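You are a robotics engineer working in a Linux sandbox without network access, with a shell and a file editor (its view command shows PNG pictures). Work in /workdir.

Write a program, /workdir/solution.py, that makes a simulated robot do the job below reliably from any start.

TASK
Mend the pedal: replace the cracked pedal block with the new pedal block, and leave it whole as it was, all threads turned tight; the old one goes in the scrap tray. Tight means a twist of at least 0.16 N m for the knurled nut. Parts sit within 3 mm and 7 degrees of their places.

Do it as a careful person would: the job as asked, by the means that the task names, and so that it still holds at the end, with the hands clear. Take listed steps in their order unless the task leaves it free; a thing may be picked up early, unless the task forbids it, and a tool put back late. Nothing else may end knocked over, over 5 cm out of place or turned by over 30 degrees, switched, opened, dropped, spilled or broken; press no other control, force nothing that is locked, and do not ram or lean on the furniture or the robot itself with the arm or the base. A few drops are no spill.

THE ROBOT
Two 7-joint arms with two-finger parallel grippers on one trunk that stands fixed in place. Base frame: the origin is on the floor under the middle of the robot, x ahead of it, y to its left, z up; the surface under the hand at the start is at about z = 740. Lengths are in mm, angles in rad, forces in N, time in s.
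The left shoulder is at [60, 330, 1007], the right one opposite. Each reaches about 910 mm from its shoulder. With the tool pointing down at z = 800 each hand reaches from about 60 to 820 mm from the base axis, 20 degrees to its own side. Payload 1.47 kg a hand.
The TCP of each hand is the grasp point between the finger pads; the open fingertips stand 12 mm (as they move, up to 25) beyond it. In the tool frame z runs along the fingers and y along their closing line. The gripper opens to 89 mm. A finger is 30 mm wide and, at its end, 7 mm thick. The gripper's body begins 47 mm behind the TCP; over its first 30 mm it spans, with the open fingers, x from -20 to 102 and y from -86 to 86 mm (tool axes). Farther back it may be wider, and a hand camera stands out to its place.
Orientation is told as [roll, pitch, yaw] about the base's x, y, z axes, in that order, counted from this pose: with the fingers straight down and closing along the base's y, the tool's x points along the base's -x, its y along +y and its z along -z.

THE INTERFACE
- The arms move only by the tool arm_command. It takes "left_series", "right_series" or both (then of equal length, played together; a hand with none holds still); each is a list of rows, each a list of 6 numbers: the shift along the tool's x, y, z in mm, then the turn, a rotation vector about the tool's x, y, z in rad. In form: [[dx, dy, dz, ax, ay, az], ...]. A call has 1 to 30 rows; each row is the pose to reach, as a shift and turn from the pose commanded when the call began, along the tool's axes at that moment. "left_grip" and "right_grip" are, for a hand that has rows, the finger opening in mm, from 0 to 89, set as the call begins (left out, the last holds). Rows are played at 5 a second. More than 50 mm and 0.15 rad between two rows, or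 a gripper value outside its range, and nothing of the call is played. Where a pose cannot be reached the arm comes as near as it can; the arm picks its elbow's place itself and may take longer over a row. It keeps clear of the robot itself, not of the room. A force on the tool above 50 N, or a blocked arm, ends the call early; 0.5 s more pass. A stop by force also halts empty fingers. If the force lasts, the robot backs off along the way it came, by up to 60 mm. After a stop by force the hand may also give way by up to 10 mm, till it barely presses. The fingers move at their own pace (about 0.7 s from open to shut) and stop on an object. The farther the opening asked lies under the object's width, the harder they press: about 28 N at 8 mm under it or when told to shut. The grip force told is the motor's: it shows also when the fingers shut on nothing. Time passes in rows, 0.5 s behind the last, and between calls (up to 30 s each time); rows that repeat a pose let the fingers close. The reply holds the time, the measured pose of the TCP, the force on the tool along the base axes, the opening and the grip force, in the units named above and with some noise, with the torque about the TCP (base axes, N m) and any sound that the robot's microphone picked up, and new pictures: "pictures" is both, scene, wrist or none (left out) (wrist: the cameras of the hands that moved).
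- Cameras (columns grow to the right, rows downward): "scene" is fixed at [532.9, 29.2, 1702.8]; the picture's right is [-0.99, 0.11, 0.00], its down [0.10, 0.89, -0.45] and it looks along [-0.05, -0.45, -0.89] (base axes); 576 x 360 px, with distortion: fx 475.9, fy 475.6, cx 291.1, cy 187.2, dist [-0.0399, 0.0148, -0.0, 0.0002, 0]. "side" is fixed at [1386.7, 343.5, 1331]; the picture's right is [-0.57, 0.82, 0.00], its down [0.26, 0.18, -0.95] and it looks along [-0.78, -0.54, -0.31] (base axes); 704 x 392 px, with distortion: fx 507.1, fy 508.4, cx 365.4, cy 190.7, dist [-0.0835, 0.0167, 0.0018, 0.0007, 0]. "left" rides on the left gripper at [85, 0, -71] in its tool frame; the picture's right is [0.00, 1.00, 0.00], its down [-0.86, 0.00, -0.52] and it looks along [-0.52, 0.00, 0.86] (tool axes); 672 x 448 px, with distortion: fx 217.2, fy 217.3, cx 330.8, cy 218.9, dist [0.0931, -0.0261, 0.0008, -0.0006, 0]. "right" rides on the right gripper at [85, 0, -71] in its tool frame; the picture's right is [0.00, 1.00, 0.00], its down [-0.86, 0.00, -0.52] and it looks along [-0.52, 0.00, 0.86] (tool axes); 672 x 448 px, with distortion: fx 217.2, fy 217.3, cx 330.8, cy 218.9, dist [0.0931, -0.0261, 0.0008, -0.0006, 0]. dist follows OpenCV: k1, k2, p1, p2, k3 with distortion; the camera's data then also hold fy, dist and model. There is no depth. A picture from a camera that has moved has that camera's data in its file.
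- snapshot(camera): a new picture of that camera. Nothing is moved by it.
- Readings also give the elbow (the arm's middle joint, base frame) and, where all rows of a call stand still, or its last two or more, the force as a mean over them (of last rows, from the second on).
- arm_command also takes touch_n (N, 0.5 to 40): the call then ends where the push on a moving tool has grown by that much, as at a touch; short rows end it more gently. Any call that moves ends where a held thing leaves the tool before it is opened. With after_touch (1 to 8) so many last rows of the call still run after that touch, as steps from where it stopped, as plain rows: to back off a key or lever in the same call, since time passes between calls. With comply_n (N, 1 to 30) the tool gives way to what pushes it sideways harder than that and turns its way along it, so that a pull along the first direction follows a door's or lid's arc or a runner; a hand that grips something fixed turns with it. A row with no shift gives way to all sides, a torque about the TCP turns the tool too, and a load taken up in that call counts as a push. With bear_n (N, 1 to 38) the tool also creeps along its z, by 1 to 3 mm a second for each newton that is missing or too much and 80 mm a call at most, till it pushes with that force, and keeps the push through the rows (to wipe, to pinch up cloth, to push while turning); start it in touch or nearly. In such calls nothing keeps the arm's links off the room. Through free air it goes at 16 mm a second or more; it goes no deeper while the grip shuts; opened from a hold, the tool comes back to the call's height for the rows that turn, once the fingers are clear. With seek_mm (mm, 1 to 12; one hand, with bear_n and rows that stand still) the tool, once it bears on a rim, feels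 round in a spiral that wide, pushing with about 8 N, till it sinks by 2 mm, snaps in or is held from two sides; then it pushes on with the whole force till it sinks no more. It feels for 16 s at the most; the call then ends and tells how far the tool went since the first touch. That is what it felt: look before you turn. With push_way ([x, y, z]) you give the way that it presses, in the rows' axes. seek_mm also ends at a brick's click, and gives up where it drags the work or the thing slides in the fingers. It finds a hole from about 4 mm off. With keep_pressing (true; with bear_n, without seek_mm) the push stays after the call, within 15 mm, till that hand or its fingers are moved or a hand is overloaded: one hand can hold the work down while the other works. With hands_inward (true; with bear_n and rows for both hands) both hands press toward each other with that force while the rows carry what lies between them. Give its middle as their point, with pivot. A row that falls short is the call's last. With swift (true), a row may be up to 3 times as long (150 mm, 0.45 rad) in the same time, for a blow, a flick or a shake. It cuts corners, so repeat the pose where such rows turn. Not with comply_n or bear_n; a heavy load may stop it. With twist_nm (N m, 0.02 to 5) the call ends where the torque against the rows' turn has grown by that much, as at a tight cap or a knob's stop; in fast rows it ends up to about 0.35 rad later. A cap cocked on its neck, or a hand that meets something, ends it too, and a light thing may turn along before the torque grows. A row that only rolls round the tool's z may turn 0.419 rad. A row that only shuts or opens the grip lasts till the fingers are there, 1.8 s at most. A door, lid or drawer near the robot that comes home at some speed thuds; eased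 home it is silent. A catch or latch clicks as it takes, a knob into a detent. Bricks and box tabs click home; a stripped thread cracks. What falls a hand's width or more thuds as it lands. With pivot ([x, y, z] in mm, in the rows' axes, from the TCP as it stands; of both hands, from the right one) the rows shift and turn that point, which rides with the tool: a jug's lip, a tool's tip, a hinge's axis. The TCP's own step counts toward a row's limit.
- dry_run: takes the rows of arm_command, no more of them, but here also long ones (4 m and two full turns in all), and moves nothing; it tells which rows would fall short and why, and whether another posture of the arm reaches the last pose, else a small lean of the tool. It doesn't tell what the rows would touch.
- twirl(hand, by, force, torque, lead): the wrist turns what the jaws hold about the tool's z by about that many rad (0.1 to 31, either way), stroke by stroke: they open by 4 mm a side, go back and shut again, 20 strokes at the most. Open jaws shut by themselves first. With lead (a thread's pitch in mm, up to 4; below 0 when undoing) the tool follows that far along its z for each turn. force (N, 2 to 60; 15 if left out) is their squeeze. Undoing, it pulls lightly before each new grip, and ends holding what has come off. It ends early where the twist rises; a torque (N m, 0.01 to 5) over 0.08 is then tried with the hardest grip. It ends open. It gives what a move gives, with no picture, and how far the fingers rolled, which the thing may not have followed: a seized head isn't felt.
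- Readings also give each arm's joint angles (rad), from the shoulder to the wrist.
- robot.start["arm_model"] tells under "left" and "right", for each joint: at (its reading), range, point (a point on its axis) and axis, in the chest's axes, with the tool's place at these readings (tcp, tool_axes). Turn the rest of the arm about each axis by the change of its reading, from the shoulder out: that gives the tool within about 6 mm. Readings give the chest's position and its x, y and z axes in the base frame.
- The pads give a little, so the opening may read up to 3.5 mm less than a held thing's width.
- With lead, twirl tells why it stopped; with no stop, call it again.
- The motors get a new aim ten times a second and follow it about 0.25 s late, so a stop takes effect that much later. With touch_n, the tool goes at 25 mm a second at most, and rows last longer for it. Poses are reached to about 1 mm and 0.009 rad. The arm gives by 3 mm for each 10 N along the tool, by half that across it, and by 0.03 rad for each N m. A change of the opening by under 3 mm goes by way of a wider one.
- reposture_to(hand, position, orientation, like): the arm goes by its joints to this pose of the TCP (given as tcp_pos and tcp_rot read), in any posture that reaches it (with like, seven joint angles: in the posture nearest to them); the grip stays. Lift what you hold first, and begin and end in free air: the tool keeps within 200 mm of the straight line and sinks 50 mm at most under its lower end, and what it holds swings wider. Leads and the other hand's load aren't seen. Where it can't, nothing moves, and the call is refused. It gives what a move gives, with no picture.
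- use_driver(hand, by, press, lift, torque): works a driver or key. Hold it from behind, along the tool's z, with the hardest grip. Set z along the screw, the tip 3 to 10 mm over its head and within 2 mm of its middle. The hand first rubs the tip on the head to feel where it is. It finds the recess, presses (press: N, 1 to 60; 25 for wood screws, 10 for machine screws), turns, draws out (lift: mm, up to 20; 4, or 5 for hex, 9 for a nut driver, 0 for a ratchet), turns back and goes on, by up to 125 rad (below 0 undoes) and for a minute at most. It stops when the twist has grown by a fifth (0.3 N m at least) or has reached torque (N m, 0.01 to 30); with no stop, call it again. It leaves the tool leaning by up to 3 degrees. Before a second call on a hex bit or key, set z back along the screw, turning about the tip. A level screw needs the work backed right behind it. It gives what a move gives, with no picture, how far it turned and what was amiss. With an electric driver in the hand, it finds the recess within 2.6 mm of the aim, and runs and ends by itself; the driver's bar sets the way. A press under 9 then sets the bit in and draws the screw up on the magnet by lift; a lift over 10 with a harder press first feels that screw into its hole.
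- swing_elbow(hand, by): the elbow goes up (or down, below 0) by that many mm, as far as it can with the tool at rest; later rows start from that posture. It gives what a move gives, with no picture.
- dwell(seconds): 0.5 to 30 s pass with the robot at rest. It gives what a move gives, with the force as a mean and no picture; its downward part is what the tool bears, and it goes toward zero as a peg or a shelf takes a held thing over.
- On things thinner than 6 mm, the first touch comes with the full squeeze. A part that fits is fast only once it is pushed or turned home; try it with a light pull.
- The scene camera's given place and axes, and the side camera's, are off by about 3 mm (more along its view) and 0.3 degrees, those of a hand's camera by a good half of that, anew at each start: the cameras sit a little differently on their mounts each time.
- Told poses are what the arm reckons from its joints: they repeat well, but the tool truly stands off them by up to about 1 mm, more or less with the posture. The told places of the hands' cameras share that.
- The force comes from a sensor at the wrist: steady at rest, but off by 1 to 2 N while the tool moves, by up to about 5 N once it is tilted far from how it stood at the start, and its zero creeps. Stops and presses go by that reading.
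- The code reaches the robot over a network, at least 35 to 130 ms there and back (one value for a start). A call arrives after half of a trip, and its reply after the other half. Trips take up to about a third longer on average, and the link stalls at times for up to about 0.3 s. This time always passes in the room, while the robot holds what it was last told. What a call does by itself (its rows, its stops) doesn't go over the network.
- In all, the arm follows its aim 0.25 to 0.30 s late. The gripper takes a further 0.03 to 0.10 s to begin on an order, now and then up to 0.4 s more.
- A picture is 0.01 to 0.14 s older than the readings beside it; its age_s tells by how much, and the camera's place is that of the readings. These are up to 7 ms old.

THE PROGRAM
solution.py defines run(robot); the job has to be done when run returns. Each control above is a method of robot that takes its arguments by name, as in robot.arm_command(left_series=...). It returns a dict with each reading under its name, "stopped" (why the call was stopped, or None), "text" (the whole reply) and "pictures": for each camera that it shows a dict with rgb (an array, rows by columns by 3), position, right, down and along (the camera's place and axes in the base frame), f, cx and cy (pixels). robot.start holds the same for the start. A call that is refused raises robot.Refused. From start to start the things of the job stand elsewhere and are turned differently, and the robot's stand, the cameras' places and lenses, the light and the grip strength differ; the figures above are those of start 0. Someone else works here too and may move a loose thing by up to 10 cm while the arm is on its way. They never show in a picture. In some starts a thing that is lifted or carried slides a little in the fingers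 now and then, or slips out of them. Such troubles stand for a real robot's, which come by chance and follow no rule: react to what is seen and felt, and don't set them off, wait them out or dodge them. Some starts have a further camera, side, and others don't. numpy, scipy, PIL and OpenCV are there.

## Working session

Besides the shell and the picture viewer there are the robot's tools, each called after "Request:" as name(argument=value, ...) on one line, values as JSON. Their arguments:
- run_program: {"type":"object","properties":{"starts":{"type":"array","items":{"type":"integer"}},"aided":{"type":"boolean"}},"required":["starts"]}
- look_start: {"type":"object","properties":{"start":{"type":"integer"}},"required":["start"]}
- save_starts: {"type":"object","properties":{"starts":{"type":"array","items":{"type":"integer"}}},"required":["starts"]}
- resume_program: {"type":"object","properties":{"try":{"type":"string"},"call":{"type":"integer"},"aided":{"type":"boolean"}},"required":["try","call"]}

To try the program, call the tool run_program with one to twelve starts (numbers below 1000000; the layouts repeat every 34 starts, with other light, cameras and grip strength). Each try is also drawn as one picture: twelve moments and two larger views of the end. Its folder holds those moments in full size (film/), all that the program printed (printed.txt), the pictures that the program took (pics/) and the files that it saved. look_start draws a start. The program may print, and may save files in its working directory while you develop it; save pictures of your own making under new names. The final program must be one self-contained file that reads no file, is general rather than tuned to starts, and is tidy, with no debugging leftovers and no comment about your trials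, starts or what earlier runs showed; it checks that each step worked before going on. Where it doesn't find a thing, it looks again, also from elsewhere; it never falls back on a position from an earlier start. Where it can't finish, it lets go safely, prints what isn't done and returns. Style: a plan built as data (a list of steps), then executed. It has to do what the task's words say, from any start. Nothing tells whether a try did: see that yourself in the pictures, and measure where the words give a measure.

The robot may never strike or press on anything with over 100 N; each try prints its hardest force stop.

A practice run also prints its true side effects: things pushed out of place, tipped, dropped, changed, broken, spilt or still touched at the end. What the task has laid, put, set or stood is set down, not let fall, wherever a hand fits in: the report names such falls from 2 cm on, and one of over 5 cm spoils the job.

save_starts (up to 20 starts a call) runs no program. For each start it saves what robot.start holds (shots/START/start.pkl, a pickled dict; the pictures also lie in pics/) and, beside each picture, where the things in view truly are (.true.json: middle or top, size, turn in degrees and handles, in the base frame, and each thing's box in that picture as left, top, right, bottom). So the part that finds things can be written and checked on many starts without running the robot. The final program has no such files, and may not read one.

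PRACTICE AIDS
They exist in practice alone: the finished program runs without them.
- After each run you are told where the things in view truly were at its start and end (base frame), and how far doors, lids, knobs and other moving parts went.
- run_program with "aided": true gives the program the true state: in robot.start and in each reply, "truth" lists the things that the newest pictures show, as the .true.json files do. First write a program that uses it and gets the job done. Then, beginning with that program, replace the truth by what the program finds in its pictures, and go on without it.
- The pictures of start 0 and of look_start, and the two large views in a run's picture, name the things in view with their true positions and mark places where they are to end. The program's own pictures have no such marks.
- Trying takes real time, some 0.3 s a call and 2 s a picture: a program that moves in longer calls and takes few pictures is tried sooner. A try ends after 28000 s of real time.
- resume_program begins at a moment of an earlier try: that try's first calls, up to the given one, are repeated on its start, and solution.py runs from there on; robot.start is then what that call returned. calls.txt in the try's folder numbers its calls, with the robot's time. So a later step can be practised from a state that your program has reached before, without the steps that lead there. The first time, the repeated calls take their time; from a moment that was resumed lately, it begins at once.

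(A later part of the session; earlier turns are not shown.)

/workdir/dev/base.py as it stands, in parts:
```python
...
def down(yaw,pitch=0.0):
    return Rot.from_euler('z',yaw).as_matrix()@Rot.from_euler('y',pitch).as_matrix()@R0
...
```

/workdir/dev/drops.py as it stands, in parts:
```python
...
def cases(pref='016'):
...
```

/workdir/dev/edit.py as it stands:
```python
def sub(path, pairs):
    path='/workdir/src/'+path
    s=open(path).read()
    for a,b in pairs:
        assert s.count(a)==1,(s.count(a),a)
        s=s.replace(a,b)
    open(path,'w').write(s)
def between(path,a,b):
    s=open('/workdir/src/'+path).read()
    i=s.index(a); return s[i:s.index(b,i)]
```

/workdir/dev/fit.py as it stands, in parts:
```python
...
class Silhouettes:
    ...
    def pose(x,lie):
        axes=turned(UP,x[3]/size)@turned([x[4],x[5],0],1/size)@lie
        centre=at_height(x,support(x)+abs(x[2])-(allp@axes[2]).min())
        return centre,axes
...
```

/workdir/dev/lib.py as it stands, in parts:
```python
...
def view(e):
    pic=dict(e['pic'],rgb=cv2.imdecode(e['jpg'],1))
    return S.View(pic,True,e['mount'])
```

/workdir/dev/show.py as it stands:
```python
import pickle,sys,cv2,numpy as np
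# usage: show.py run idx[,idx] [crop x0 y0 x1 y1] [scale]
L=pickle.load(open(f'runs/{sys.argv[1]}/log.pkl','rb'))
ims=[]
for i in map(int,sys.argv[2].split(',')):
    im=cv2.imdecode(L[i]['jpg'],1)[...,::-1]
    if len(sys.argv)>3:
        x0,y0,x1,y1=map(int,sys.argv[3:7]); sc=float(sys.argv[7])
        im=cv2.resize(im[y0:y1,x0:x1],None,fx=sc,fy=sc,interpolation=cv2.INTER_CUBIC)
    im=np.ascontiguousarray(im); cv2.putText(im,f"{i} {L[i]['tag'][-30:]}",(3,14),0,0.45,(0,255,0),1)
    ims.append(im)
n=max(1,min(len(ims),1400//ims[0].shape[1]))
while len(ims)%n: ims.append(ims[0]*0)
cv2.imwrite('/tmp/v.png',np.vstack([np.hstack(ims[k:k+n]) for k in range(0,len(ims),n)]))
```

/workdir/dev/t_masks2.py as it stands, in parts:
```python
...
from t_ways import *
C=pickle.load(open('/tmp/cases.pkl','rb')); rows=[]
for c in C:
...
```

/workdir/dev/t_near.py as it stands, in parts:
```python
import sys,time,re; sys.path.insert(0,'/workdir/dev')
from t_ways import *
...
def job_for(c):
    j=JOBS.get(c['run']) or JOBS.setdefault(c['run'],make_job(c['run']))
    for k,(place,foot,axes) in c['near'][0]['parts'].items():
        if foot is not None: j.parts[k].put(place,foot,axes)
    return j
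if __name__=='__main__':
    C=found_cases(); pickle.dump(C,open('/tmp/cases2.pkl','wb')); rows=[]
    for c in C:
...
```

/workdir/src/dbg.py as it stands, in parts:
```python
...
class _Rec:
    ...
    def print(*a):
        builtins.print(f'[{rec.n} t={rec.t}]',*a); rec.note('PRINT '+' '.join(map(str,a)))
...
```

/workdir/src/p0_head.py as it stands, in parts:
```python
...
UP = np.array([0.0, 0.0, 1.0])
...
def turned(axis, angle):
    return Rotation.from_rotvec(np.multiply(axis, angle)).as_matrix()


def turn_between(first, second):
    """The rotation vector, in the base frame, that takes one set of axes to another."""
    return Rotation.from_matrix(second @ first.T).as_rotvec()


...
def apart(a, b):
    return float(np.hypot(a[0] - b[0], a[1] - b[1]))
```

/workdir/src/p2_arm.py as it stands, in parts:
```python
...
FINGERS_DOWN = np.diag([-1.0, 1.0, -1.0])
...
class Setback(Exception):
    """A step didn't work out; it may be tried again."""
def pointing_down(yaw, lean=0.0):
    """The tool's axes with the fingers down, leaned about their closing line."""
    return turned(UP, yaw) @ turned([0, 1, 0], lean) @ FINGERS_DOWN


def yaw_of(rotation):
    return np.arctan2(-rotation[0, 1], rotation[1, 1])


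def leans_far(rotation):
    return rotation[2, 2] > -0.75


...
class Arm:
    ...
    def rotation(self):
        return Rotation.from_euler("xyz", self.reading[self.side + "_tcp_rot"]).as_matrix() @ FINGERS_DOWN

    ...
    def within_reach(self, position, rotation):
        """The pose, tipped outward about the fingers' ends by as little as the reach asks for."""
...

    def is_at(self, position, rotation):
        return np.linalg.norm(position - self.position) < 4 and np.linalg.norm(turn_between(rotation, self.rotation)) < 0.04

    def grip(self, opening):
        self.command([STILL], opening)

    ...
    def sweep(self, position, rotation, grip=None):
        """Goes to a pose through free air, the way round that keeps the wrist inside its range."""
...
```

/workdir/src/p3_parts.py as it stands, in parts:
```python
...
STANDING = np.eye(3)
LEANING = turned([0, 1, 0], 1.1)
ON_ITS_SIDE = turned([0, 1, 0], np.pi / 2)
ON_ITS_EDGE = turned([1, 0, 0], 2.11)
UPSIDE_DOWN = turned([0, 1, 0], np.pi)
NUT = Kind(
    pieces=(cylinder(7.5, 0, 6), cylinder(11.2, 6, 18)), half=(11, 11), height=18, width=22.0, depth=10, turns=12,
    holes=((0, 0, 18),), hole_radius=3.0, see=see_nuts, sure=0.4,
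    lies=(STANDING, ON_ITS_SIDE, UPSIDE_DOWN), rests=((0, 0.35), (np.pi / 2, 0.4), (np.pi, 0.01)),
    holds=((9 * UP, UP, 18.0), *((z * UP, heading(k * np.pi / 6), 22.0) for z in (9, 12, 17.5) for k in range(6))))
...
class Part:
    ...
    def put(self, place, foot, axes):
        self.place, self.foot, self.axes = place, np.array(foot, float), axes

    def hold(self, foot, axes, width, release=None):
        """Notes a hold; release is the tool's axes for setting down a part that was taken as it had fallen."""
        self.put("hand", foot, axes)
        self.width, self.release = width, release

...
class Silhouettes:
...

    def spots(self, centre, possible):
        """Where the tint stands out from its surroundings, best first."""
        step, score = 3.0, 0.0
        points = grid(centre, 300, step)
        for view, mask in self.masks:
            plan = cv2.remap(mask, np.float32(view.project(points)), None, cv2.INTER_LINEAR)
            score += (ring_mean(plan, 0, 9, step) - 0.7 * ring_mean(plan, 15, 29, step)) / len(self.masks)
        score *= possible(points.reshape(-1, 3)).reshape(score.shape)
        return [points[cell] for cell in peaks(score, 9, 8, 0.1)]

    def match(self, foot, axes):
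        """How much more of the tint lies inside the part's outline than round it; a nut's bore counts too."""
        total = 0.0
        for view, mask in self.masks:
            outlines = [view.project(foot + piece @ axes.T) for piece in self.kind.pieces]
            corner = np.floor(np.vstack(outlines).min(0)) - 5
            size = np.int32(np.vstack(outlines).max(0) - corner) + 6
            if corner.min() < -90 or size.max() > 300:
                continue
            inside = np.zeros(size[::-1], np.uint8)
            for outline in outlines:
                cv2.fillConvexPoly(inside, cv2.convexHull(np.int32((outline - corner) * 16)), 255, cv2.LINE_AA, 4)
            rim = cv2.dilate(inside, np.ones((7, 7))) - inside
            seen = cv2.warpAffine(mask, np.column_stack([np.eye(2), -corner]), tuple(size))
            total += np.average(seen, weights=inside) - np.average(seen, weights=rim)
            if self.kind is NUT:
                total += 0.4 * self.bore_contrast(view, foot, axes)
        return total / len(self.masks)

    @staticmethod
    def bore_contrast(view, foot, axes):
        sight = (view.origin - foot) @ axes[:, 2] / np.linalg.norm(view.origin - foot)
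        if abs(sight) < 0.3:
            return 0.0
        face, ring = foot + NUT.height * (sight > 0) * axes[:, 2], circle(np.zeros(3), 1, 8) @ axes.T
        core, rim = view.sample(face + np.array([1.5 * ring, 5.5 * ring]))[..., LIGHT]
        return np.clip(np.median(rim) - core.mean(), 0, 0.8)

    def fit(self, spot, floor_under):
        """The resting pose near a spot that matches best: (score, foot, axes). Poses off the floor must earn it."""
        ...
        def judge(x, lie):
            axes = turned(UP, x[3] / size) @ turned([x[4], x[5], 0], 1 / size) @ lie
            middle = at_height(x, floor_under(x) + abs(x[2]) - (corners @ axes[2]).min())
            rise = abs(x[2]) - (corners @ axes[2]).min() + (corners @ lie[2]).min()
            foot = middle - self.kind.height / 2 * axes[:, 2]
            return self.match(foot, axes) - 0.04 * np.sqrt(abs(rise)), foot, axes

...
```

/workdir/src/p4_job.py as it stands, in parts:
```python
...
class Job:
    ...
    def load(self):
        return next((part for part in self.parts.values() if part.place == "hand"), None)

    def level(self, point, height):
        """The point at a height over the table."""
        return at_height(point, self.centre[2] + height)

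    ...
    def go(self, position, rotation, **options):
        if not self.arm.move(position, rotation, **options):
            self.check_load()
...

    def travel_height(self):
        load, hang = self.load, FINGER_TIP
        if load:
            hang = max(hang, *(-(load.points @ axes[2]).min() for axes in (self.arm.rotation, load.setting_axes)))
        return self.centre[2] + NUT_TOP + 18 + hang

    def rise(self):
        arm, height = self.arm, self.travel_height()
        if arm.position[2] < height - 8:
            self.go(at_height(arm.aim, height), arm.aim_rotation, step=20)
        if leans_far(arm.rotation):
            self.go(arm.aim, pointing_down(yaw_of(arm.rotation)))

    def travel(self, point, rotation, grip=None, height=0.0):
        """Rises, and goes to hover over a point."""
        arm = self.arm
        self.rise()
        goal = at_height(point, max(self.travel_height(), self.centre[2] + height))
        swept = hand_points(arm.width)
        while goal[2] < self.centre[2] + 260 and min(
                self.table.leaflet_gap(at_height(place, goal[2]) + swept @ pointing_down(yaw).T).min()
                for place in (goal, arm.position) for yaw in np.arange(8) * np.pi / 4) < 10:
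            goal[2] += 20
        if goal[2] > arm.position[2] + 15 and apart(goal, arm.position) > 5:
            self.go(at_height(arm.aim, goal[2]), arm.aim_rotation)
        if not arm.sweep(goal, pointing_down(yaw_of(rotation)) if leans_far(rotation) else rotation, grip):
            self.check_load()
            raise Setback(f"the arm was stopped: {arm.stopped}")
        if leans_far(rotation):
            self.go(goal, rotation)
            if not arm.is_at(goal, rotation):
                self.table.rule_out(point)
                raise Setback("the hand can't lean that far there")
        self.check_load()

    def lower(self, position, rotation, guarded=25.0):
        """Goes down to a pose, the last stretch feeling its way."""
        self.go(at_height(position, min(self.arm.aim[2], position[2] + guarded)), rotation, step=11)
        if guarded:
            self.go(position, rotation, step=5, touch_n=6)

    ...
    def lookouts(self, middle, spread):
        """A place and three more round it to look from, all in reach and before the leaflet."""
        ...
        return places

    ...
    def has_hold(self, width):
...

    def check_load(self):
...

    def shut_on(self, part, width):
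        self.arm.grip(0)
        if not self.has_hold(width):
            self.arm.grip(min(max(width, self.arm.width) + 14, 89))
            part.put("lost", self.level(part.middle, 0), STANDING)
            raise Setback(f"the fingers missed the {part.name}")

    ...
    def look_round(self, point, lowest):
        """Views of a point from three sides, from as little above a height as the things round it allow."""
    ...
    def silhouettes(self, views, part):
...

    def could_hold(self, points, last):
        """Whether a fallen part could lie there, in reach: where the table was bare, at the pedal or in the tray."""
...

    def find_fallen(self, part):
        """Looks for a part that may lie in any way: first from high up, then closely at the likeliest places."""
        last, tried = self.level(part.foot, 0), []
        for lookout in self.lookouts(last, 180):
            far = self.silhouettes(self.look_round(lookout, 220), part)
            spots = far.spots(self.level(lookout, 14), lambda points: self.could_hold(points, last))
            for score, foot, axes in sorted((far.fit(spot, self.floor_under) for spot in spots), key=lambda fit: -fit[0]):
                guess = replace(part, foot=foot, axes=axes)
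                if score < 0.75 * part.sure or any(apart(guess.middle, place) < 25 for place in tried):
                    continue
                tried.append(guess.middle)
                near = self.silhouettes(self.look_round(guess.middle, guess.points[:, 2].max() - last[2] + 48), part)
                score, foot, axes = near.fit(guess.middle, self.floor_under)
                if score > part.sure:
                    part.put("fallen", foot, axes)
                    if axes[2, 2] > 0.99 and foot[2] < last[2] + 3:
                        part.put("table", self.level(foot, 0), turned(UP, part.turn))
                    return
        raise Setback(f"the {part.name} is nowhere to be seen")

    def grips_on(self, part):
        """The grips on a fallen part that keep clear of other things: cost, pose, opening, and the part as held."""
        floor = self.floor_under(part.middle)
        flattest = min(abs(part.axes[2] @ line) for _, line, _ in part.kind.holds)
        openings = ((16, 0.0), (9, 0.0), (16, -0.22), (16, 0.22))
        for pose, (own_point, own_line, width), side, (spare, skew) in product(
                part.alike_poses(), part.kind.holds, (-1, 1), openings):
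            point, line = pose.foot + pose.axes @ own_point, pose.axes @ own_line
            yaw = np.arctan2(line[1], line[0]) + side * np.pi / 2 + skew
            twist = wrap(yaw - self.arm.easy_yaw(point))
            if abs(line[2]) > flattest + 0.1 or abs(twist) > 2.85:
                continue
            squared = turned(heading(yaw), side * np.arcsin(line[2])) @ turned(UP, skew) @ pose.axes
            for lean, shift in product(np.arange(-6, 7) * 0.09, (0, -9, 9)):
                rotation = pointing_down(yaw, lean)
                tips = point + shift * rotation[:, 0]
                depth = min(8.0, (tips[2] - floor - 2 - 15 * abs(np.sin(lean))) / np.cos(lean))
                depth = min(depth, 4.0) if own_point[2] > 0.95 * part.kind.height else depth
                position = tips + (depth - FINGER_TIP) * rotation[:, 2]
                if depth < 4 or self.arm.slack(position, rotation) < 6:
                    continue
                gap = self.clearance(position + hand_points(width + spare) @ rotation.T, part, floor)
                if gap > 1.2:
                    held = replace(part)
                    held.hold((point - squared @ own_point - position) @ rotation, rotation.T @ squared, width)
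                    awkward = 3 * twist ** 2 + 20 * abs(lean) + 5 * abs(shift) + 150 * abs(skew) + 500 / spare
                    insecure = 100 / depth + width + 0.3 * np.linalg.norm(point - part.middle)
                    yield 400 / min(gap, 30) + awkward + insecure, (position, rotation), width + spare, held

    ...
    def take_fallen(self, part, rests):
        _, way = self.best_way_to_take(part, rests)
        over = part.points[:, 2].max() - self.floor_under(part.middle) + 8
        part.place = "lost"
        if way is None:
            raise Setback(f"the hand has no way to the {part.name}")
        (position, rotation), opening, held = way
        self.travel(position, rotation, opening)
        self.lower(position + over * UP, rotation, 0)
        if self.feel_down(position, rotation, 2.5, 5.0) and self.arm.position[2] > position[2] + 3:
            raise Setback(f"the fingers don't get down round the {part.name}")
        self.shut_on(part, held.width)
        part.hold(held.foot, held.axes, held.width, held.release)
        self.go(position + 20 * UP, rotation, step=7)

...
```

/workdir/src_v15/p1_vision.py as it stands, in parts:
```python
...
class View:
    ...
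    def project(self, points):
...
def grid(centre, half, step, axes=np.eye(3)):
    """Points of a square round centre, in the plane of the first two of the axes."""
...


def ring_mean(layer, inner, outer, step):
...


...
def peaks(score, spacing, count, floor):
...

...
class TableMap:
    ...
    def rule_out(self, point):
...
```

```bash
cd /workdir && cat > dev/t_nut.py <<'E'
import sys,time; sys.path.insert(0,'/workdir/dev')
from t_near import *
import S as M
C=[c for c in pickle.load(open('/tmp/cases2.pkl','rb')) if 'nut' in c['name']]
C+=[c for c in pickle.load(open('/tmp/cases.pkl','rb')) if 'nut' in c['name'] and c['near']]
def cls(t): return min((0,49,90,180),key=lambda k:abs(k-t))
def one(c):
    j=job_for(c); p=j.parts[c['name']]; V=[view(e) for e in c['near']]; out=[]
    for lie in (0,0.86,np.pi/2,np.pi):
        q=replace(p,kind=p.kind); s=j.silhouettes(V,p)
        object.__setattr__(NUT,'lies',(turned([0,1,0],lie),))
        sc,foot,axes=s.fit(c['centre']+[1,1,0],j.floor_under)
        out.append((sc,foot,axes,[s.bore_contrast(v,foot,axes) for v in V]))
    return out,[v.origin[2]-740 for v in V]
if __name__=='__main__':
    from multiprocessing import Pool
    with Pool(2) as P: R=P.map(one,C)
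    bad=0
    for c,(o,h) in zip(C,R):
        tl=[np.degrees(np.arccos(x[2][2,2].clip(-1,1))) for x in o]; b=int(np.argmax([x[0] for x in o]))
        ok=cls(tl[b])==cls(c['tilt']); bad+=not ok
        rival=max([x[0] for x,t in zip(o,tl) if cls(t)!=cls(tl[b])],default=0)
        if not ok or o[b][0]-rival<0.06 or abs(tl[b]-c['tilt'])>5 or len(sys.argv)>1:
            print(c['run'][1:3],c['run'][-3:],f"t{c['tilt']:3.0f} h{min(h):.0f}-{max(h):.0f}",' | '.join(f"{x[0]:.2f} t{t:.0f} b{np.mean(x[3]):.2f}" for x,t in zip(o,tl)),'' if ok else 'BAD')
    print(len(C),'bad',bad,'min',min(max(x[0] for x in o) for o,h in R))
E
ls -la /tmp/cases*.pkl; time python dev/t_nut.py
```

```text
-rw-r--r-- 1 agent agent 152680210 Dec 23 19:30 /tmp/cases.pkl
-rw-r--r-- 1 agent agent 145115632 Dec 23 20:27 /tmp/cases2.pkl
17 117 t180 h182-212 1.94 t0 b0.80 | 1.87 t1 b0.80 | 1.60 t90 b0.00 | 1.96 t176 b0.80 
17 117 t180 h258-258 1.88 t0 b0.79 | 1.58 t79 b0.03 | 1.58 t90 b0.00 | 1.85 t180 b0.80 BAD
17 117 t180 h258-258 1.55 t0 b0.78 | 1.23 t78 b0.01 | 1.27 t90 b0.00 | 1.52 t180 b0.78 BAD
17 118 t 90 h142-172 1.67 t92 b0.39 | 1.72 t93 b0.38 | 1.73 t84 b0.38 | 1.67 t84 b0.38 
17 118 t 49 h145-145 1.79 t56 b0.52 | 1.83 t53 b0.53 | 1.85 t54 b0.53 | 1.51 t176 b0.03 
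17 124 t180 h188-233 2.01 t0 b0.80 | 1.94 t2 b0.80 | 1.64 t90 b0.00 | 1.98 t180 b0.80 BAD
17 127 t180 h139-140 1.65 t0 b0.80 | 1.42 t58 b0.13 | 1.40 t54 b0.05 | 2.01 t174 b0.80 
17 128 t 90 h140-171 1.55 t0 b0.07 | 1.55 t49 b0.19 | 1.53 t96 b0.32 | 1.43 t180 b0.00 BAD
17 128 t 90 h141-171 1.47 t73 b0.00 | 1.52 t73 b0.00 | 1.51 t72 b0.00 | 1.48 t170 b0.02 
17 128 t 90 h156-230 1.58 t0 b0.02 | 1.55 t81 b0.10 | 1.57 t84 b0.06 | 1.49 t167 b0.03 BAD
17 129 t 90 h140-141 1.48 t0 b0.04 | 1.65 t93 b0.39 | 1.68 t84 b0.41 | 1.39 t174 b0.02 
17 130 t 90 h144-189 1.57 t0 b0.05 | 1.58 t76 b0.13 | 1.58 t81 b0.10 | 1.50 t161 b0.06 
17 131 t 90 h201-257 1.52 t0 b0.11 | 1.54 t64 b0.00 | 1.57 t90 b0.01 | 1.51 t170 b0.00 
17 131 t 90 h141-142 1.54 t73 b0.08 | 1.60 t70 b0.10 | 1.59 t69 b0.11 | 1.56 t174 b0.04 
16 117 t  0 h201-258 1.75 t6 b0.80 | 1.78 t9 b0.80 | 1.39 t114 b0.00 | 1.58 t176 b0.63 
16 118 t  0 h231-258 1.70 t9 b0.80 | 1.67 t20 b0.80 | 1.36 t90 b0.00 | 1.62 t180 b0.80 
16 124 t  0 h177-222 2.00 t10 b0.80 | 1.93 t16 b0.79 | 1.94 t18 b0.78 | 1.82 t177 b0.66 
16 126 t180 h257-258 0.85 t0 b0.68 | 0.80 t49 b0.78 | 0.64 t90 b0.12 | 0.88 t180 b0.69 
16 128 t 90 h141-141 1.51 t45 b0.10 | 1.57 t49 b0.09 | 1.54 t90 b0.00 | 1.50 t167 b0.05 BAD
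16 129 t180 h140-185 1.80 t0 b0.80 | 1.59 t59 b0.14 | 1.56 t78 b0.20 | 2.03 t174 b0.80 
93 bad 6 min 0.8764224052429199
real	1m15.612s
user	2m27.114s
sys	0m1.407s
```

```bash
cd /workdir && cat > dev/t_e.py <<'E'
import sys,time; sys.path.insert(0,'/workdir/dev')
from t_near import *
ims=[]
for run,i in (('017_start122',48),('017_start130',83)):
    L=log(run); c=dict(run=run,near=L[i:i+3]); j=job_for(c); p=j.parts['new block']; last=j.level(p.foot,0)
    far=j.silhouettes([view(e) for e in c['near']],p)
    spots=far.spots(j.level(last,14),lambda q:j.could_hold(q,last))
    print(run,'last',last,p.place,[s[:2] for s in spots])
    for s in spots[:3]+[last]:
        sc,foot,axes=far.fit(s,j.floor_under); print('  ',s,round(sc,2),foot,axes[:,2])
    for v,m in far.masks:
        q=v.project(last+30*UP).astype(int); sl=np.s_[q[1]-50:q[1]+50,q[0]-50:q[0]+50]
        ims.append(np.vstack([cv2.resize(x,None,fx=2,fy=2) for x in (np.ascontiguousarray(v.picture['rgb'][sl][...,::-1]),cv2.cvtColor(np.uint8(m[sl]*127+127),8))]))
cv2.imwrite('/tmp/v.png',np.hstack(ims))
E
python dev/t_e.py
```

```text
017_start122 last [654.29 269.35 739.6 ] lost [array([732.29, 356.35]), array([777.29, 401.35]), array([687.29, 401.35]), array([822.29, 446.35]), array([732.29, 449.35]), array([783.29, 308.35]), array([654.29, 197.35]), array([555.29, 179.35])]
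   [732.29 356.35 753.6 ] 0.49 [730.35 351.02 750.29] [0.62 0.64 0.45]
   [777.29 401.35 753.6 ] 0.41 [772.79 391.95 750.29] [0.6  0.66 0.45]
   [687.29 401.35 753.6 ] 0.37 [682.71 417.09 750.29] [ 0.15 -0.88  0.45]
   [654.29 269.35 739.6 ] 1.17 [654.29 270.05 739.6 ] [0. 0. 1.]
017_start130 last [666.54 257.88 741.  ] lost [array([732.54, 356.88]), array([777.54, 401.88]), array([822.54, 446.88]), array([693.54, 410.88]), array([777.54, 302.88]), array([732.54, 449.88]), array([813.54, 359.88]), array([534.54, 218.88])]
   [732.54 356.88 755.  ] 0.44 [726.18 352.41 751.69] [0.74 0.49 0.45]
   [777.54 401.88 755.  ] 0.39 [772.36 393.09 751.69] [0.63 0.63 0.45]
   [822.54 446.88 755.  ] 0.29 [855.5  457.74 751.69] [-0.82 -0.36  0.45]
   [666.54 257.88 741.  ] 1.21 [666.54 257.88 741.  ] [0. 0. 1.]
```

View /tmp/v.png

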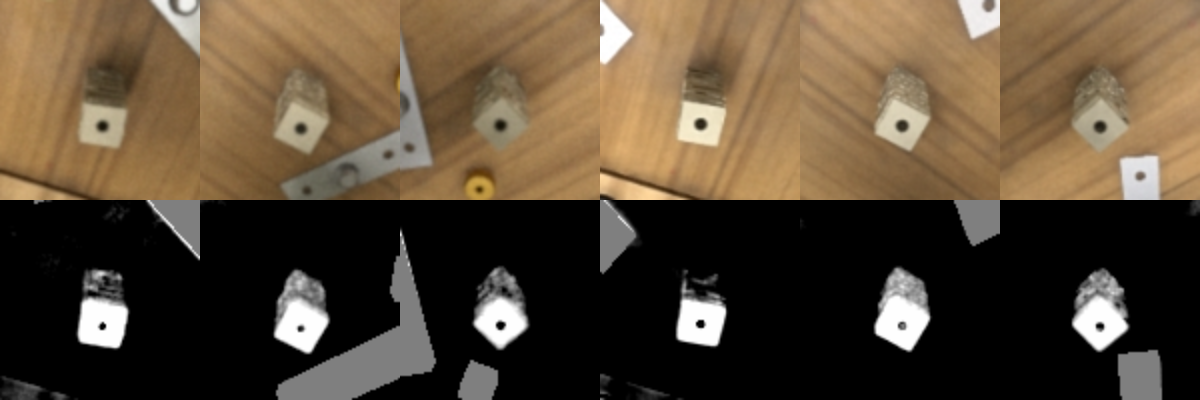

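```bash
cd /workdir && awk '$1>=260 && $1<=274' runs/017_start119/trace.txt | cut -c1-260; grep -n "PIC" runs/017_start119/trace.txt | awk -F'[: ]' '$2>=390 && $2<=410' | cut -c1-160;  grep "PIC" runs/017_start120/trace.txt | awk '$1>=412 && $1<=436' | cut -c1-160
```

```text
260 t=493.0 take_off_nut.put_by.take_fallen {} rows=3 p=[496.8, 182.5, 789.5] r=[0.004, -0.272, 2.895] F=[-0.1, -0.5, -1.2] w=18.1 gf=27.8 q7=0.464
261 t=495.9 take_off_nut.put_by.set_aside._dropping_travel.travel.rise {} rows=8 p=[496.2, 182.0, 929.9] r=[0.004, -0.272, 2.895] F=[-0.2, -0.7, -1.3] w=18.1 gf=28.0 q7=0.349
262 t=498.9 take_off_nut.put_by.set_aside._dropping_travel.travel.sweep {} rows=12 p=[692.9, 154.9, 929.8] r=[0.002, -0.265, -1.918] F=[0.3, 0.2, -0.9] w=18.1 gf=28.3 q7=1.574
263 PIC36 take_off_nut.put_by.set_aside.look held knurled nut off(tool)=[-0.4 -0.2 -1. ] tilt=90
264 t=502.9 take_off_nut.put_by.set_aside.set_down.lower {} rows=14 p=[692.2, 154.6, 785.8] r=[0.002, -0.265, -1.921] F=[0.3, -0.3, -0.3] w=18.1 gf=27.6 q7=1.553
265 t=505.3 take_off_nut.put_by.set_aside.set_down.feel_down {'touch_n': 3.0} rows=10 p=[692.3, 154.8, 769.3] r=[0.0, -0.273, -1.92] F=[0.1, -0.1, -0.2] w=18.1 gf=28.4 q7=1.545 STOP stopped in row 9 (left hand): the force on the tool changed by as much as was 
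266 t=506.3 take_off_nut.put_by.set_aside.set_down.let_go.grip {'left_grip': 31.0} rows=1 p=[692.3, 154.8, 769.3] r=[0.0, -0.273, -1.92] F=[0.2, 0.0, -0.3] w=30.8 gf=0.0 q7=1.545
267 t=507.3 take_off_nut.put_by.set_aside.set_down.let_go {} rows=2 p=[692.2, 154.5, 787.3] r=[0.0, -0.273, -1.92] F=[0.1, -0.1, -0.1] w=30.8 gf=0.0 q7=1.546
268 t=509.3 take_off_nut.put_by._find_fallen.find_fallen.look_round._dropping_travel.travel.rise {} rows=7 p=[691.7, 154.0, 925.2] r=[0.0, -0.273, -1.92] F=[0.1, 0.1, -0.5] w=30.8 gf=0.1 q7=1.553
269 t=510.3 take_off_nut.put_by._find_fallen.find_fallen.look_round._dropping_travel.travel {} rows=1 p=[692.4, 154.3, 960.4] r=[0.003, -0.272, -1.922] F=[0.0, -0.3, 0.4] w=30.8 gf=0.0 q7=1.573
270 t=512.3 take_off_nut.put_by._find_fallen.find_fallen.look_round._dropping_travel.travel.sweep {'left_grip': 60.0} rows=24 p=[687.6, 154.1, 959.0] r=[0.0, -0.206, -2.681] F=[0.0, -0.4, 0.0] w=59.6 gf=0.1 q7=0.803 SHORT t: 512.3
271 REFUSED take_off_nut.put_by._find_fallen.find_fallen.look_round._dropping_travel.travel.sweep arm_command {'left_series': [[-4.162014598169001, -0.9826021460302988, 0.43289035821222677, 0.26370567895847635, 0.09638114013563998, 2.1545557234388113], [-4.490
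272 t=514.4 take_off_nut.put_by._find_fallen.find_fallen.look_round._dropping_travel.travel.sweep.roll {'left_grip': 60.0} rows=7 p=[688.3, 154.2, 958.2] r=[0.098, 0.182, 0.967] F=[-0.1, -0.3, -0.6] w=59.6 gf=0.1 q7=-1.826
273 t=515.7 take_off_nut.put_by._find_fallen.find_fallen.look_round._dropping_travel.travel.sweep {'left_grip': 60.0} rows=2 p=[682.1, 153.3, 959.6] r=[0.003, -0.002, 0.965] F=[0.1, -0.1, -0.6] w=59.6 gf=0.0 q7=-1.641
274 PIC37 take_off_nut.put_by._find_fallen.find_fallen.look_round under knurled nut [693.0, 156.0, 751.0] tilt=90
425:393 PIC56 scrap._find_fallen.find_fallen.look_round under cracked pedal block [505.0, 34.0, 789.0] tilt=43
428:396 PIC57 scrap._find_fallen.find_fallen.look_round under cracked pedal block [505.0, 34.0, 789.0] tilt=43
431:399 PIC58 scrap._find_fallen.find_fallen.look_round under cracked pedal block [505.0, 34.0, 789.0] tilt=43
434:402 PIC59 scrap._find_fallen.find_fallen.look_round under cracked pedal block [505.0, 34.0, 789.0] tilt=43
437:405 PIC60 scrap._find_fallen.find_fallen.look_round under cracked pedal block [505.0, 34.0, 789.0] tilt=43
440:408 PIC61 scrap._find_fallen.find_fallen.look_round under cracked pedal block [505.0, 34.0, 789.0] tilt=43
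415 PIC60 scrap._find_fallen.find_fallen.look_round under cracked pedal block [563.0, 34.0, 752.0] tilt=90
418 PIC61 scrap._find_fallen.find_fallen.look_round under cracked pedal block [563.0, 34.0, 752.0] tilt=90
421 PIC62 scrap._find_fallen.find_fallen.look_round under cracked pedal block [563.0, 34.0, 752.0] tilt=90
426 PIC63 scrap._find_fallen.find_fallen.look_round under cracked pedal block [563.0, 34.0, 752.0] tilt=90
430 PIC64 scrap._find_fallen.find_fallen.look_round under cracked pedal block [563.0, 34.0, 752.0] tilt=90
435 PIC65 scrap._find_fallen.find_fallen.look_round under cracked pedal block [563.0, 34.0, 752.0] tilt=90
```

```bash
cd /workdir && grep -A6 "^270 t=" runs/017_start119/trace.txt | cut -c1-400; echo; grep -h "SHORT" runs/01[3-7]*/trace.txt | awk '{print $3}' | sed 's/_dropping_travel.//; s/_find_fallen.//' | sort | uniq -c | sort -rn | head -20; grep "^270" runs/017_start119/calls.txt | cut -c1-600; python dev/show.py 017_start119 59,60,61 && cp /tmp/v.png /tmp/v1.png && python dev/show.py 017_start120 60,61,62 && python -c "
import cv2,numpy as np
a=cv2.imread('/tmp/v1.png');b=cv2.imread('/tmp/v.png')
f=lambda x:np.hstack([x[40:340,150:520],x[40:340,822:1192],x[488:788,150:520]])
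cv2.imwrite('/tmp/v.png',np.vstack([f(a),f(b)]))"
```

```text
270 t=512.3 take_off_nut.put_by._find_fallen.find_fallen.look_round._dropping_travel.travel.sweep {'left_grip': 60.0} rows=24 p=[687.6, 154.1, 959.0] r=[0.0, -0.206, -2.681] F=[0.0, -0.4, 0.0] w=59.6 gf=0.1 q7=0.803 SHORT t: 512.3
left_tcp_pos: [687.6, 154.1, 959.0]
left_tcp_rot: [0.0, -0.206, -2.681]
left_force: [0.0, -0.4, 0.0]
left_wrist_torque: [0.04, -0.01, 0.0]
left_gripper_width: 59.6
left_finger_force: 0.1

      6 put_on.fetch.put_by.find_fallen.look_round.lower
      4 put_on.fetch.put_by.find_fallen.look_round.travel.sweep
      3 put_on_nut.fetch.pick_up.travel.sweep
      2 put_on.fetch.put_by.find_fallen.look_round.travel.rise
      1 take_off_plate.put_by.find_fallen.look_round.travel.sweep
      1 take_off_nut.put_by.set_aside.travel.sweep
      1 take_off_nut.put_by.set_aside._dropping_travel
      1 take_off_nut.put_by.find_fallen.look_round.travel.sweep
      1 scrap.find_fallen.look_round.travel.sweep
      1 put_on.slide_on._bring.bring_over_seat._dropping_travel
      1 put_on.fetch.put_by.take_fallen.travel.rise
270 512.3 s arm_command
```

View /tmp/v.png

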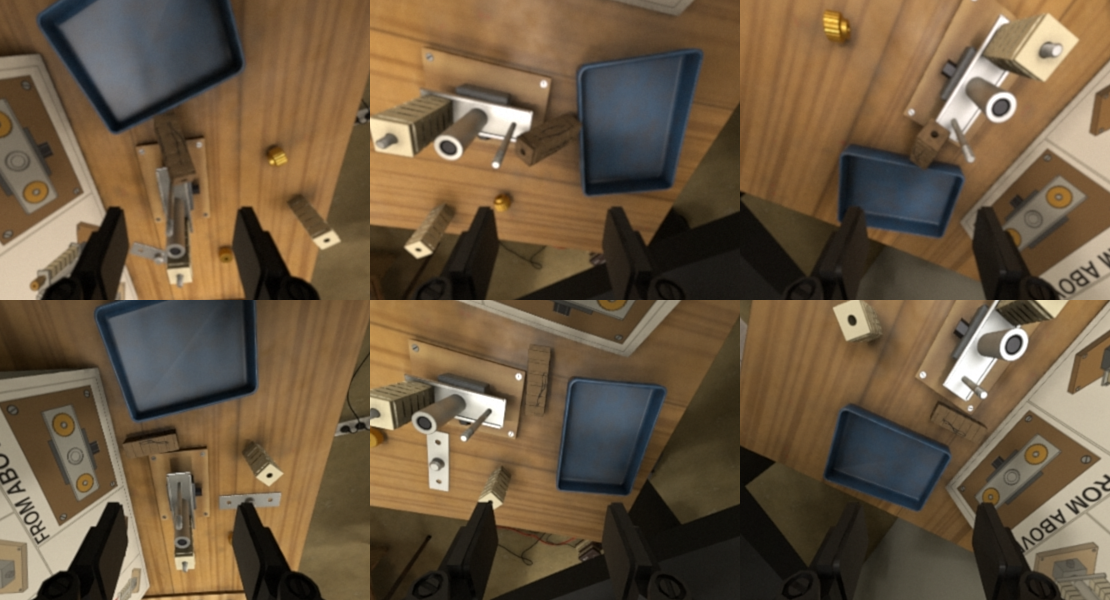

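```bash
cd /workdir && grep -B2 -A16 "SHORT" runs/01[3-7]*/trace.txt | grep -v "left_\|right_\|chest" | grep -i "reach\|short" | sed 's/_dropping_travel.//; s/_find_fallen.//; s/runs.//; s/.trace.txt//; s/F=.*w=/w=/' | cut -c1-200 | head -30; grep -h "travel.sweep" runs/01[3-7]*/trace.txt | grep SHORT -c
```

```text
017_start119:47 t=106.9 take_off_nut.put_by.set_aside.{} rows=9 p=[425.2, 141.4, 845.2] r=[-0.735, 0.733, 1.358] w=22.0 gf=24.6 q7=-3.065 SHORT t: 106.9
017_start122:283 t=522.9 put_on.slide_on._bring.bring_over_seat.{} rows=10 p=[471.3, -72.3, 931.7] r=[-0.522, -0.309, 1.478] w=23.9 gf=24.2 q7=-0.084 SHORT t: 522.9
017_start122:295 t=541.8 put_on.fetch.put_by.find_fallen.look_round.lower {} rows=10 p=[452.6, -105.9, 925.2] r=[-0.002, 0.0, 0.363] w=60.3 gf=0.1 q7=-1.353 SHORT t: 541.8
017_start122:296 t=543.6 put_on.fetch.put_by.find_fallen.look_round.lower {'touch_n': 6} rows=24 p=[451.6, -109.2, 902.8] r=[-0.004, 0.0, 0.372] w=60.3 gf=0.1 q7=-1.326 SHORT t: 543.6
017_start122:298 t=544.8 put_on.fetch.put_by.find_fallen.look_round.travel.rise {} rows=2 p=[452.6, -108.4, 916.4] r=[-0.007, 0.002, 0.381] w=60.3 gf=0.0 q7=-1.328 SHORT t: 544.8
017_start122:301 t=548.1 put_on.fetch.put_by.find_fallen.look_round.lower {} rows=6 p=[452.5, -109.8, 914.2] r=[0.0, 0.007, 2.269] w=60.3 gf=0.0 q7=0.564 SHORT t: 548.1
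017_start122:302 t=549.3 put_on.fetch.put_by.find_fallen.look_round.lower {'touch_n': 6} rows=16 p=[452.4, -110.9, 905.2] r=[0.008, 0.014, 2.269] w=60.3 gf=0.0 q7=0.593 SHORT t: 549.3
017_start122:304 t=550.5 put_on.fetch.put_by.find_fallen.look_round.travel.rise {} rows=2 p=[453.7, -110.2, 917.0] r=[0.007, 0.016, 2.278] w=60.3 gf=0.1 q7=0.59 SHORT t: 550.5
017_start122:307 t=554.0 put_on.fetch.put_by.find_fallen.look_round.lower {} rows=8 p=[453.4, -111.8, 907.9] r=[0.01, -0.01, -2.112] w=60.3 gf=0.0 q7=2.47 SHORT t: 554.0
017_start122:308 t=555.4 put_on.fetch.put_by.find_fallen.look_round.lower {'touch_n': 6} rows=20 p=[451.8, -113.6, 893.3] r=[0.01, -0.01, -2.112] w=60.3 gf=0.0 q7=2.506 SHORT t: 555.4
017_start122:310 t=559.7 put_on.fetch.put_by.take_fallen.travel.rise {} rows=2 p=[453.4, -112.1, 909.9] r=[0.017, -0.007, -2.103] w=60.3 gf=0.1 q7=2.501 SHORT t: 559.7
017_start128:185 t=357.2 take_off_nut.put_by.set_aside.travel.sweep {} rows=16 p=[702.2, 104.8, 930.6] r=[0.071, -0.306, -2.377] w=22.2 gf=27.9 q7=1.016 SHORT t: 357.2
11
```

```bash
cd /workdir && grep "SHORT" runs/01[3-6]*/trace.txt | sed 's/_dropping_travel.//; s/_find_fallen.//; s/runs.//; s/.trace.txt//; s/F=.*w=/w=/' | cut -c1-200; for f in $(grep -l "pick_up.travel.sweep.*SHORT" runs/01[3-6]*/trace.txt); do grep -B2 -A18 "pick_up.travel.sweep.*SHORT" $f | grep "^[0-9]" | sed 's/F=.*w=/w=/' | cut -c1-190 | head -8; done
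```

```text
(no output)
```

```bash
cd /workdir && grep -a "SHORT" runs/01[3-7]*/trace.txt | grep -av "start122" | sed 's/_dropping_travel.//; s/_find_fallen.//; s/runs.//; s/.trace.txt//; s/F=.*w=/w=/' | cut -c1-200; ls runs | head -80 | tr '\n' ' '
```

```text
017_start118:372 t=701.8 take_off_plate.put_by.find_fallen.look_round.travel.sweep {'left_grip': 60.0} rows=24 p=[646.9, 280.8, 959.4] r=[0.445, -0.292, 2.742] w=60.4 gf=0.0 q7=-0.298 SHORT t: 701.8
017_start119:47 t=106.9 take_off_nut.put_by.set_aside.{} rows=9 p=[425.2, 141.4, 845.2] r=[-0.735, 0.733, 1.358] w=22.0 gf=24.6 q7=-3.065 SHORT t: 106.9
017_start119:270 t=512.3 take_off_nut.put_by.find_fallen.look_round.travel.sweep {'left_grip': 60.0} rows=24 p=[687.6, 154.1, 959.0] r=[0.0, -0.206, -2.681] w=59.6 gf=0.1 q7=0.803 SHORT t: 512.3
017_start124:605 t=1034.2 put_on_nut.fetch.pick_up.travel.sweep {'left_grip': 36.0} rows=7 p=[404.8, 516.6, 929.0] r=[-0.001, -0.423, -0.276] w=35.6 gf=0.0 q7=-3.06 SHORT t: 1034.2
017_start124:630 t=1078.9 put_on_nut.fetch.pick_up.travel.sweep {'left_grip': 36.0} rows=8 p=[404.3, 516.9, 929.2] r=[-0.002, -0.42, -0.279] w=35.6 gf=0.0 q7=-3.063 SHORT t: 1078.9
017_start124:661 t=1133.8 put_on_nut.fetch.pick_up.travel.sweep {'left_grip': 36.0} rows=8 p=[404.5, 516.6, 929.6] r=[0.0, -0.421, -0.278] w=35.6 gf=0.0 q7=-3.063 SHORT t: 1133.8
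017_start126:420 t=762.9 put_on.fetch.put_by.find_fallen.look_round.travel.sweep {'left_grip': 60.0} rows=24 p=[702.3, 144.5, 958.9] r=[0.504, -0.194, 3.035] w=60.3 gf=0.0 q7=0.099 SHORT t: 762.9
017_start128:185 t=357.2 take_off_nut.put_by.set_aside.travel.sweep {} rows=16 p=[702.2, 104.8, 930.6] r=[0.071, -0.306, -2.377] w=22.2 gf=27.9 q7=1.016 SHORT t: 357.2
017_start128:356 t=649.4 scrap.find_fallen.look_round.travel.sweep {'left_grip': 60.0} rows=23 p=[685.1, 155.9, 942.5] r=[0.309, 0.007, 2.208] w=60.5 gf=0.0 q7=-0.641 SHORT t: 649.4
003_start0 004_start5 005_start5 006_start5 007_start5 008_start5 009_start31 010_start31 011_start34 011_start36 011_start37 011_start38 011_start40 011_start42 011_start43 011_start44 011_start45 011_start50 011_start51 011_start54 012_start68 012_start69 012_start70 012_start73 012_start75 012_start79 012_start80 012_start81 012_start82 012_start89 012_start91 012_start99 013_start0 014_start0 015_start103 015_start105 015_start106 015_start108 015_start110 015_start111 015_start112 015_start113 015_start114 015_start121 015_start125 015_start81 016_start117 016_start118 016_start119 016_start120 016_start122 016_start124 016_start126 016_start127 016_start128 016_start129 016_start130 016_start131 017_start117 017_start118 017_start119 017_start120 017_start122 017_start124 017_start126 017_start127 017_start128 017_start129 017_start130 017_start131 
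```

```bash
cd /workdir && cat > /tmp/e1.py <<'E'
import sys; sys.path.insert(0,'/workdir/dev')
from edit import *
sub('p2_arm.py',[
('''def leans_far(rotation):
    return rotation[2, 2] > -0.75
''','''def is_leaned(rotation):
    return rotation[2, 2] > -0.98
'''),
('''    def is_at(self, position, rotation):
        return np.linalg.norm(position - self.position) < 4 and np.linalg.norm(turn_between(rotation, self.rotation)) < 0.04
''','''    def is_at(self, position, rotation, within=4.0):
        """Whether the TCP, and a point 100 mm from it, stand within so much of a pose."""
        turn = np.linalg.norm(turn_between(rotation, self.rotation))
        return max(np.linalg.norm(position - self.position), 100 * turn) < within
'''),
])
sub('p4_job.py',[
('''            hang = max(hang, *(-(load.points @ axes[2]).min() for axes in (self.arm.rotation, load.setting_axes)))
''','''            postures = self.arm.rotation, FINGERS_DOWN, load.setting_axes
            hang = max(hang, *(-(load.points @ axes[2]).min() for axes in postures))
'''),
('''        if leans_far(arm.rotation):
            self.go(arm.aim, pointing_down(yaw_of(arm.rotation)))
''',''),
('''        """Rises, and goes to hover over a point."""''','''        """Rises, and goes to hover over a point; on the way the fingers point down."""'''),
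(between('p4_job.py','        if not arm.sweep(goal, pointing_down(yaw_of','    def lower('),
'''        if is_leaned(arm.rotation):
            self.go(arm.aim, pointing_down(yaw_of(arm.rotation)))
        if not arm.sweep(goal, pointing_down(yaw_of(rotation)) if is_leaned(rotation) else rotation, grip):
            self.check_load()
            raise Setback(f"the arm was stopped: {arm.stopped}")
        if is_leaned(rotation):
            self.go(goal, rotation)
        self.check_load()
        if not arm.is_at(*arm.within_reach(goal, rotation), 15):
            self.table.rule_out(point)
            raise Setback("the hand doesn't get to its place")

'''),
('''    def shut_on(self, part, width):
        self.arm.grip(0)
        if not self.has_hold(width):
''','''    def shut_on(self, part, width, leeway=0.0):
        """Shuts the fingers; they must stop at the width, or within a share of it."""
        self.arm.grip(0)
        if not self.has_hold(width) and abs(self.arm.width - width) > leeway * width:
'''),
('''        self.shut_on(part, held.width)
        part.hold(held.foot, held.axes, held.width, held.release)
''','''        self.shut_on(part, held.width, 0.45)
        part.hold(held.foot, held.axes, self.arm.width, held.release)
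'''),
(between('p4_job.py','    def find_fallen(','    def grips_on('),
'''    def find_fallen(self, part):
        """Looks for a part that may lie in any way: first from high up, then closely at the likeliest places."""
        last, tried = self.level(part.foot, 0), []
        for lookout in self.lookouts(last, 180):
            far = self.silhouettes(self.look_round(lookout, 220), part)
            spots = [last, *far.spots(lookout, lambda points: self.could_hold(points, last))]
            for score, foot, axes in sorted((far.fit(spot, self.floor_under) for spot in spots), key=lambda fit: -fit[0]):
                guess = replace(part, foot=foot, axes=axes)
                if score > 0.75 * part.sure and all(apart(guess.middle, place) > 25 for place in tried):
                    tried.append(guess.middle)
                    if self.confirm_fallen(part, guess):
                        return
        raise Setback(f"the {part.name} is nowhere to be seen")

    def confirm_fallen(self, part, guess):
        """Looks closely and notes the part's pose, if it is there. Only a low view tells a nut's ends apart."""
        table = self.centre[2]
        views = self.look_round(guess.middle, guess.points[:, 2].max() - table + 48)
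        score, foot, axes = self.silhouettes(views, part).fit(guess.middle, self.floor_under)
        if score > part.sure:
            part.put("fallen", foot, axes)
            certain = part.kind is not NUT or min(view.origin[2] for view in views) < table + 165
            if certain and axes[2, 2] > 0.99 and foot[2] < table + 3:
                part.put("table", self.level(foot, 0), turned(UP, part.turn))
        return score > part.sure

'''),
])
sub('p3_parts.py',[
('LEANING = turned([0, 1, 0], 1.1)\n','TIPPED = turned([0, 1, 0], 0.86)\nLEANING = turned([0, 1, 0], 1.1)\n'),
('lies=(STANDING, ON_ITS_SIDE, UPSIDE_DOWN), rests=((0, 0.35)','lies=(STANDING, TIPPED, ON_ITS_SIDE, UPSIDE_DOWN), rests=((0, 0.35)'),
(between('p3_parts.py','    def spots(','    def match('),
'''    def spots(self, centre, possible):
        """Where the tint stands out from its surroundings, at the height of the part lying or standing."""
        step, found = 3.0, []
        for height in {14, max(self.kind.height - 4, 14)}:
            points, score = grid(centre + height * UP, 300, step), 0.0
            for view, mask in self.masks:
                plan = cv2.remap(mask, np.float32(view.project(points)), None, cv2.INTER_LINEAR)
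                score += (ring_mean(plan, 0, 9, step) - 0.7 * ring_mean(plan, 15, 29, step)) / len(self.masks)
            score *= possible(points.reshape(-1, 3)).reshape(score.shape)
            found += [points[cell] for cell in peaks(score, 9, 10 if height == 14 else 3, 0.1)]
        return found

'''),
('''    def bore_contrast(view, foot, axes):
''','''    def bore_contrast(view, foot, axes):
        """Above zero where a bore that should show does, below where it doesn't."""
'''),
('return np.clip(np.median(rim) - core.mean(), 0, 0.8)','return np.clip(np.median(rim) - core.mean(), 0, 0.8) - 0.4 * abs(sight)'),
('0.04 * np.sqrt(abs(rise))','0.04 * np.sqrt(abs(rise) + np.hypot(x[4], x[5]))'),
])
E
python /tmp/e1.py && time python dev/t_nut.py
```

```text
17 117 t180 h182-212 1.80 t0 b0.43 | 1.49 t49 b-0.24 | 1.58 t90 b-0.06 | 1.81 t180 b0.44 
17 117 t180 h258-258 1.73 t0 b0.41 | 1.46 t81 b0.00 | 1.56 t90 b0.00 | 1.70 t180 b0.42 BAD
17 117 t180 h258-258 1.40 t0 b0.40 | 1.07 t49 b-0.25 | 1.24 t90 b0.00 | 1.37 t180 b0.41 BAD
17 124 t180 h188-233 1.87 t0 b0.43 | 1.56 t49 b-0.24 | 1.61 t90 b-0.06 | 1.84 t180 b0.44 BAD
17 128 t 90 h140-171 1.41 t0 b-0.28 | 1.47 t49 b-0.00 | 1.47 t90 b0.15 | 1.30 t180 b-0.33 BAD
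17 130 t 90 h144-189 1.43 t0 b-0.31 | 1.50 t49 b-0.05 | 1.52 t90 b-0.02 | 1.32 t180 b-0.34 
16 117 t  0 h201-258 1.58 t6 b0.43 | 1.49 t13 b0.43 | 1.36 t90 b-0.01 | 1.43 t179 b0.30 
16 126 t180 h257-258 0.70 t0 b0.30 | 0.71 t49 b0.53 | 0.62 t90 b0.07 | 0.73 t180 b0.32 
16 128 t 90 h141-141 1.43 t0 b-0.33 | 1.50 t49 b-0.09 | 1.50 t90 b-0.08 | 1.35 t180 b-0.32 
93 bad 4 min 0.7265857778559047
real	1m13.883s
user	2m22.649s
sys	0m1.491s
```

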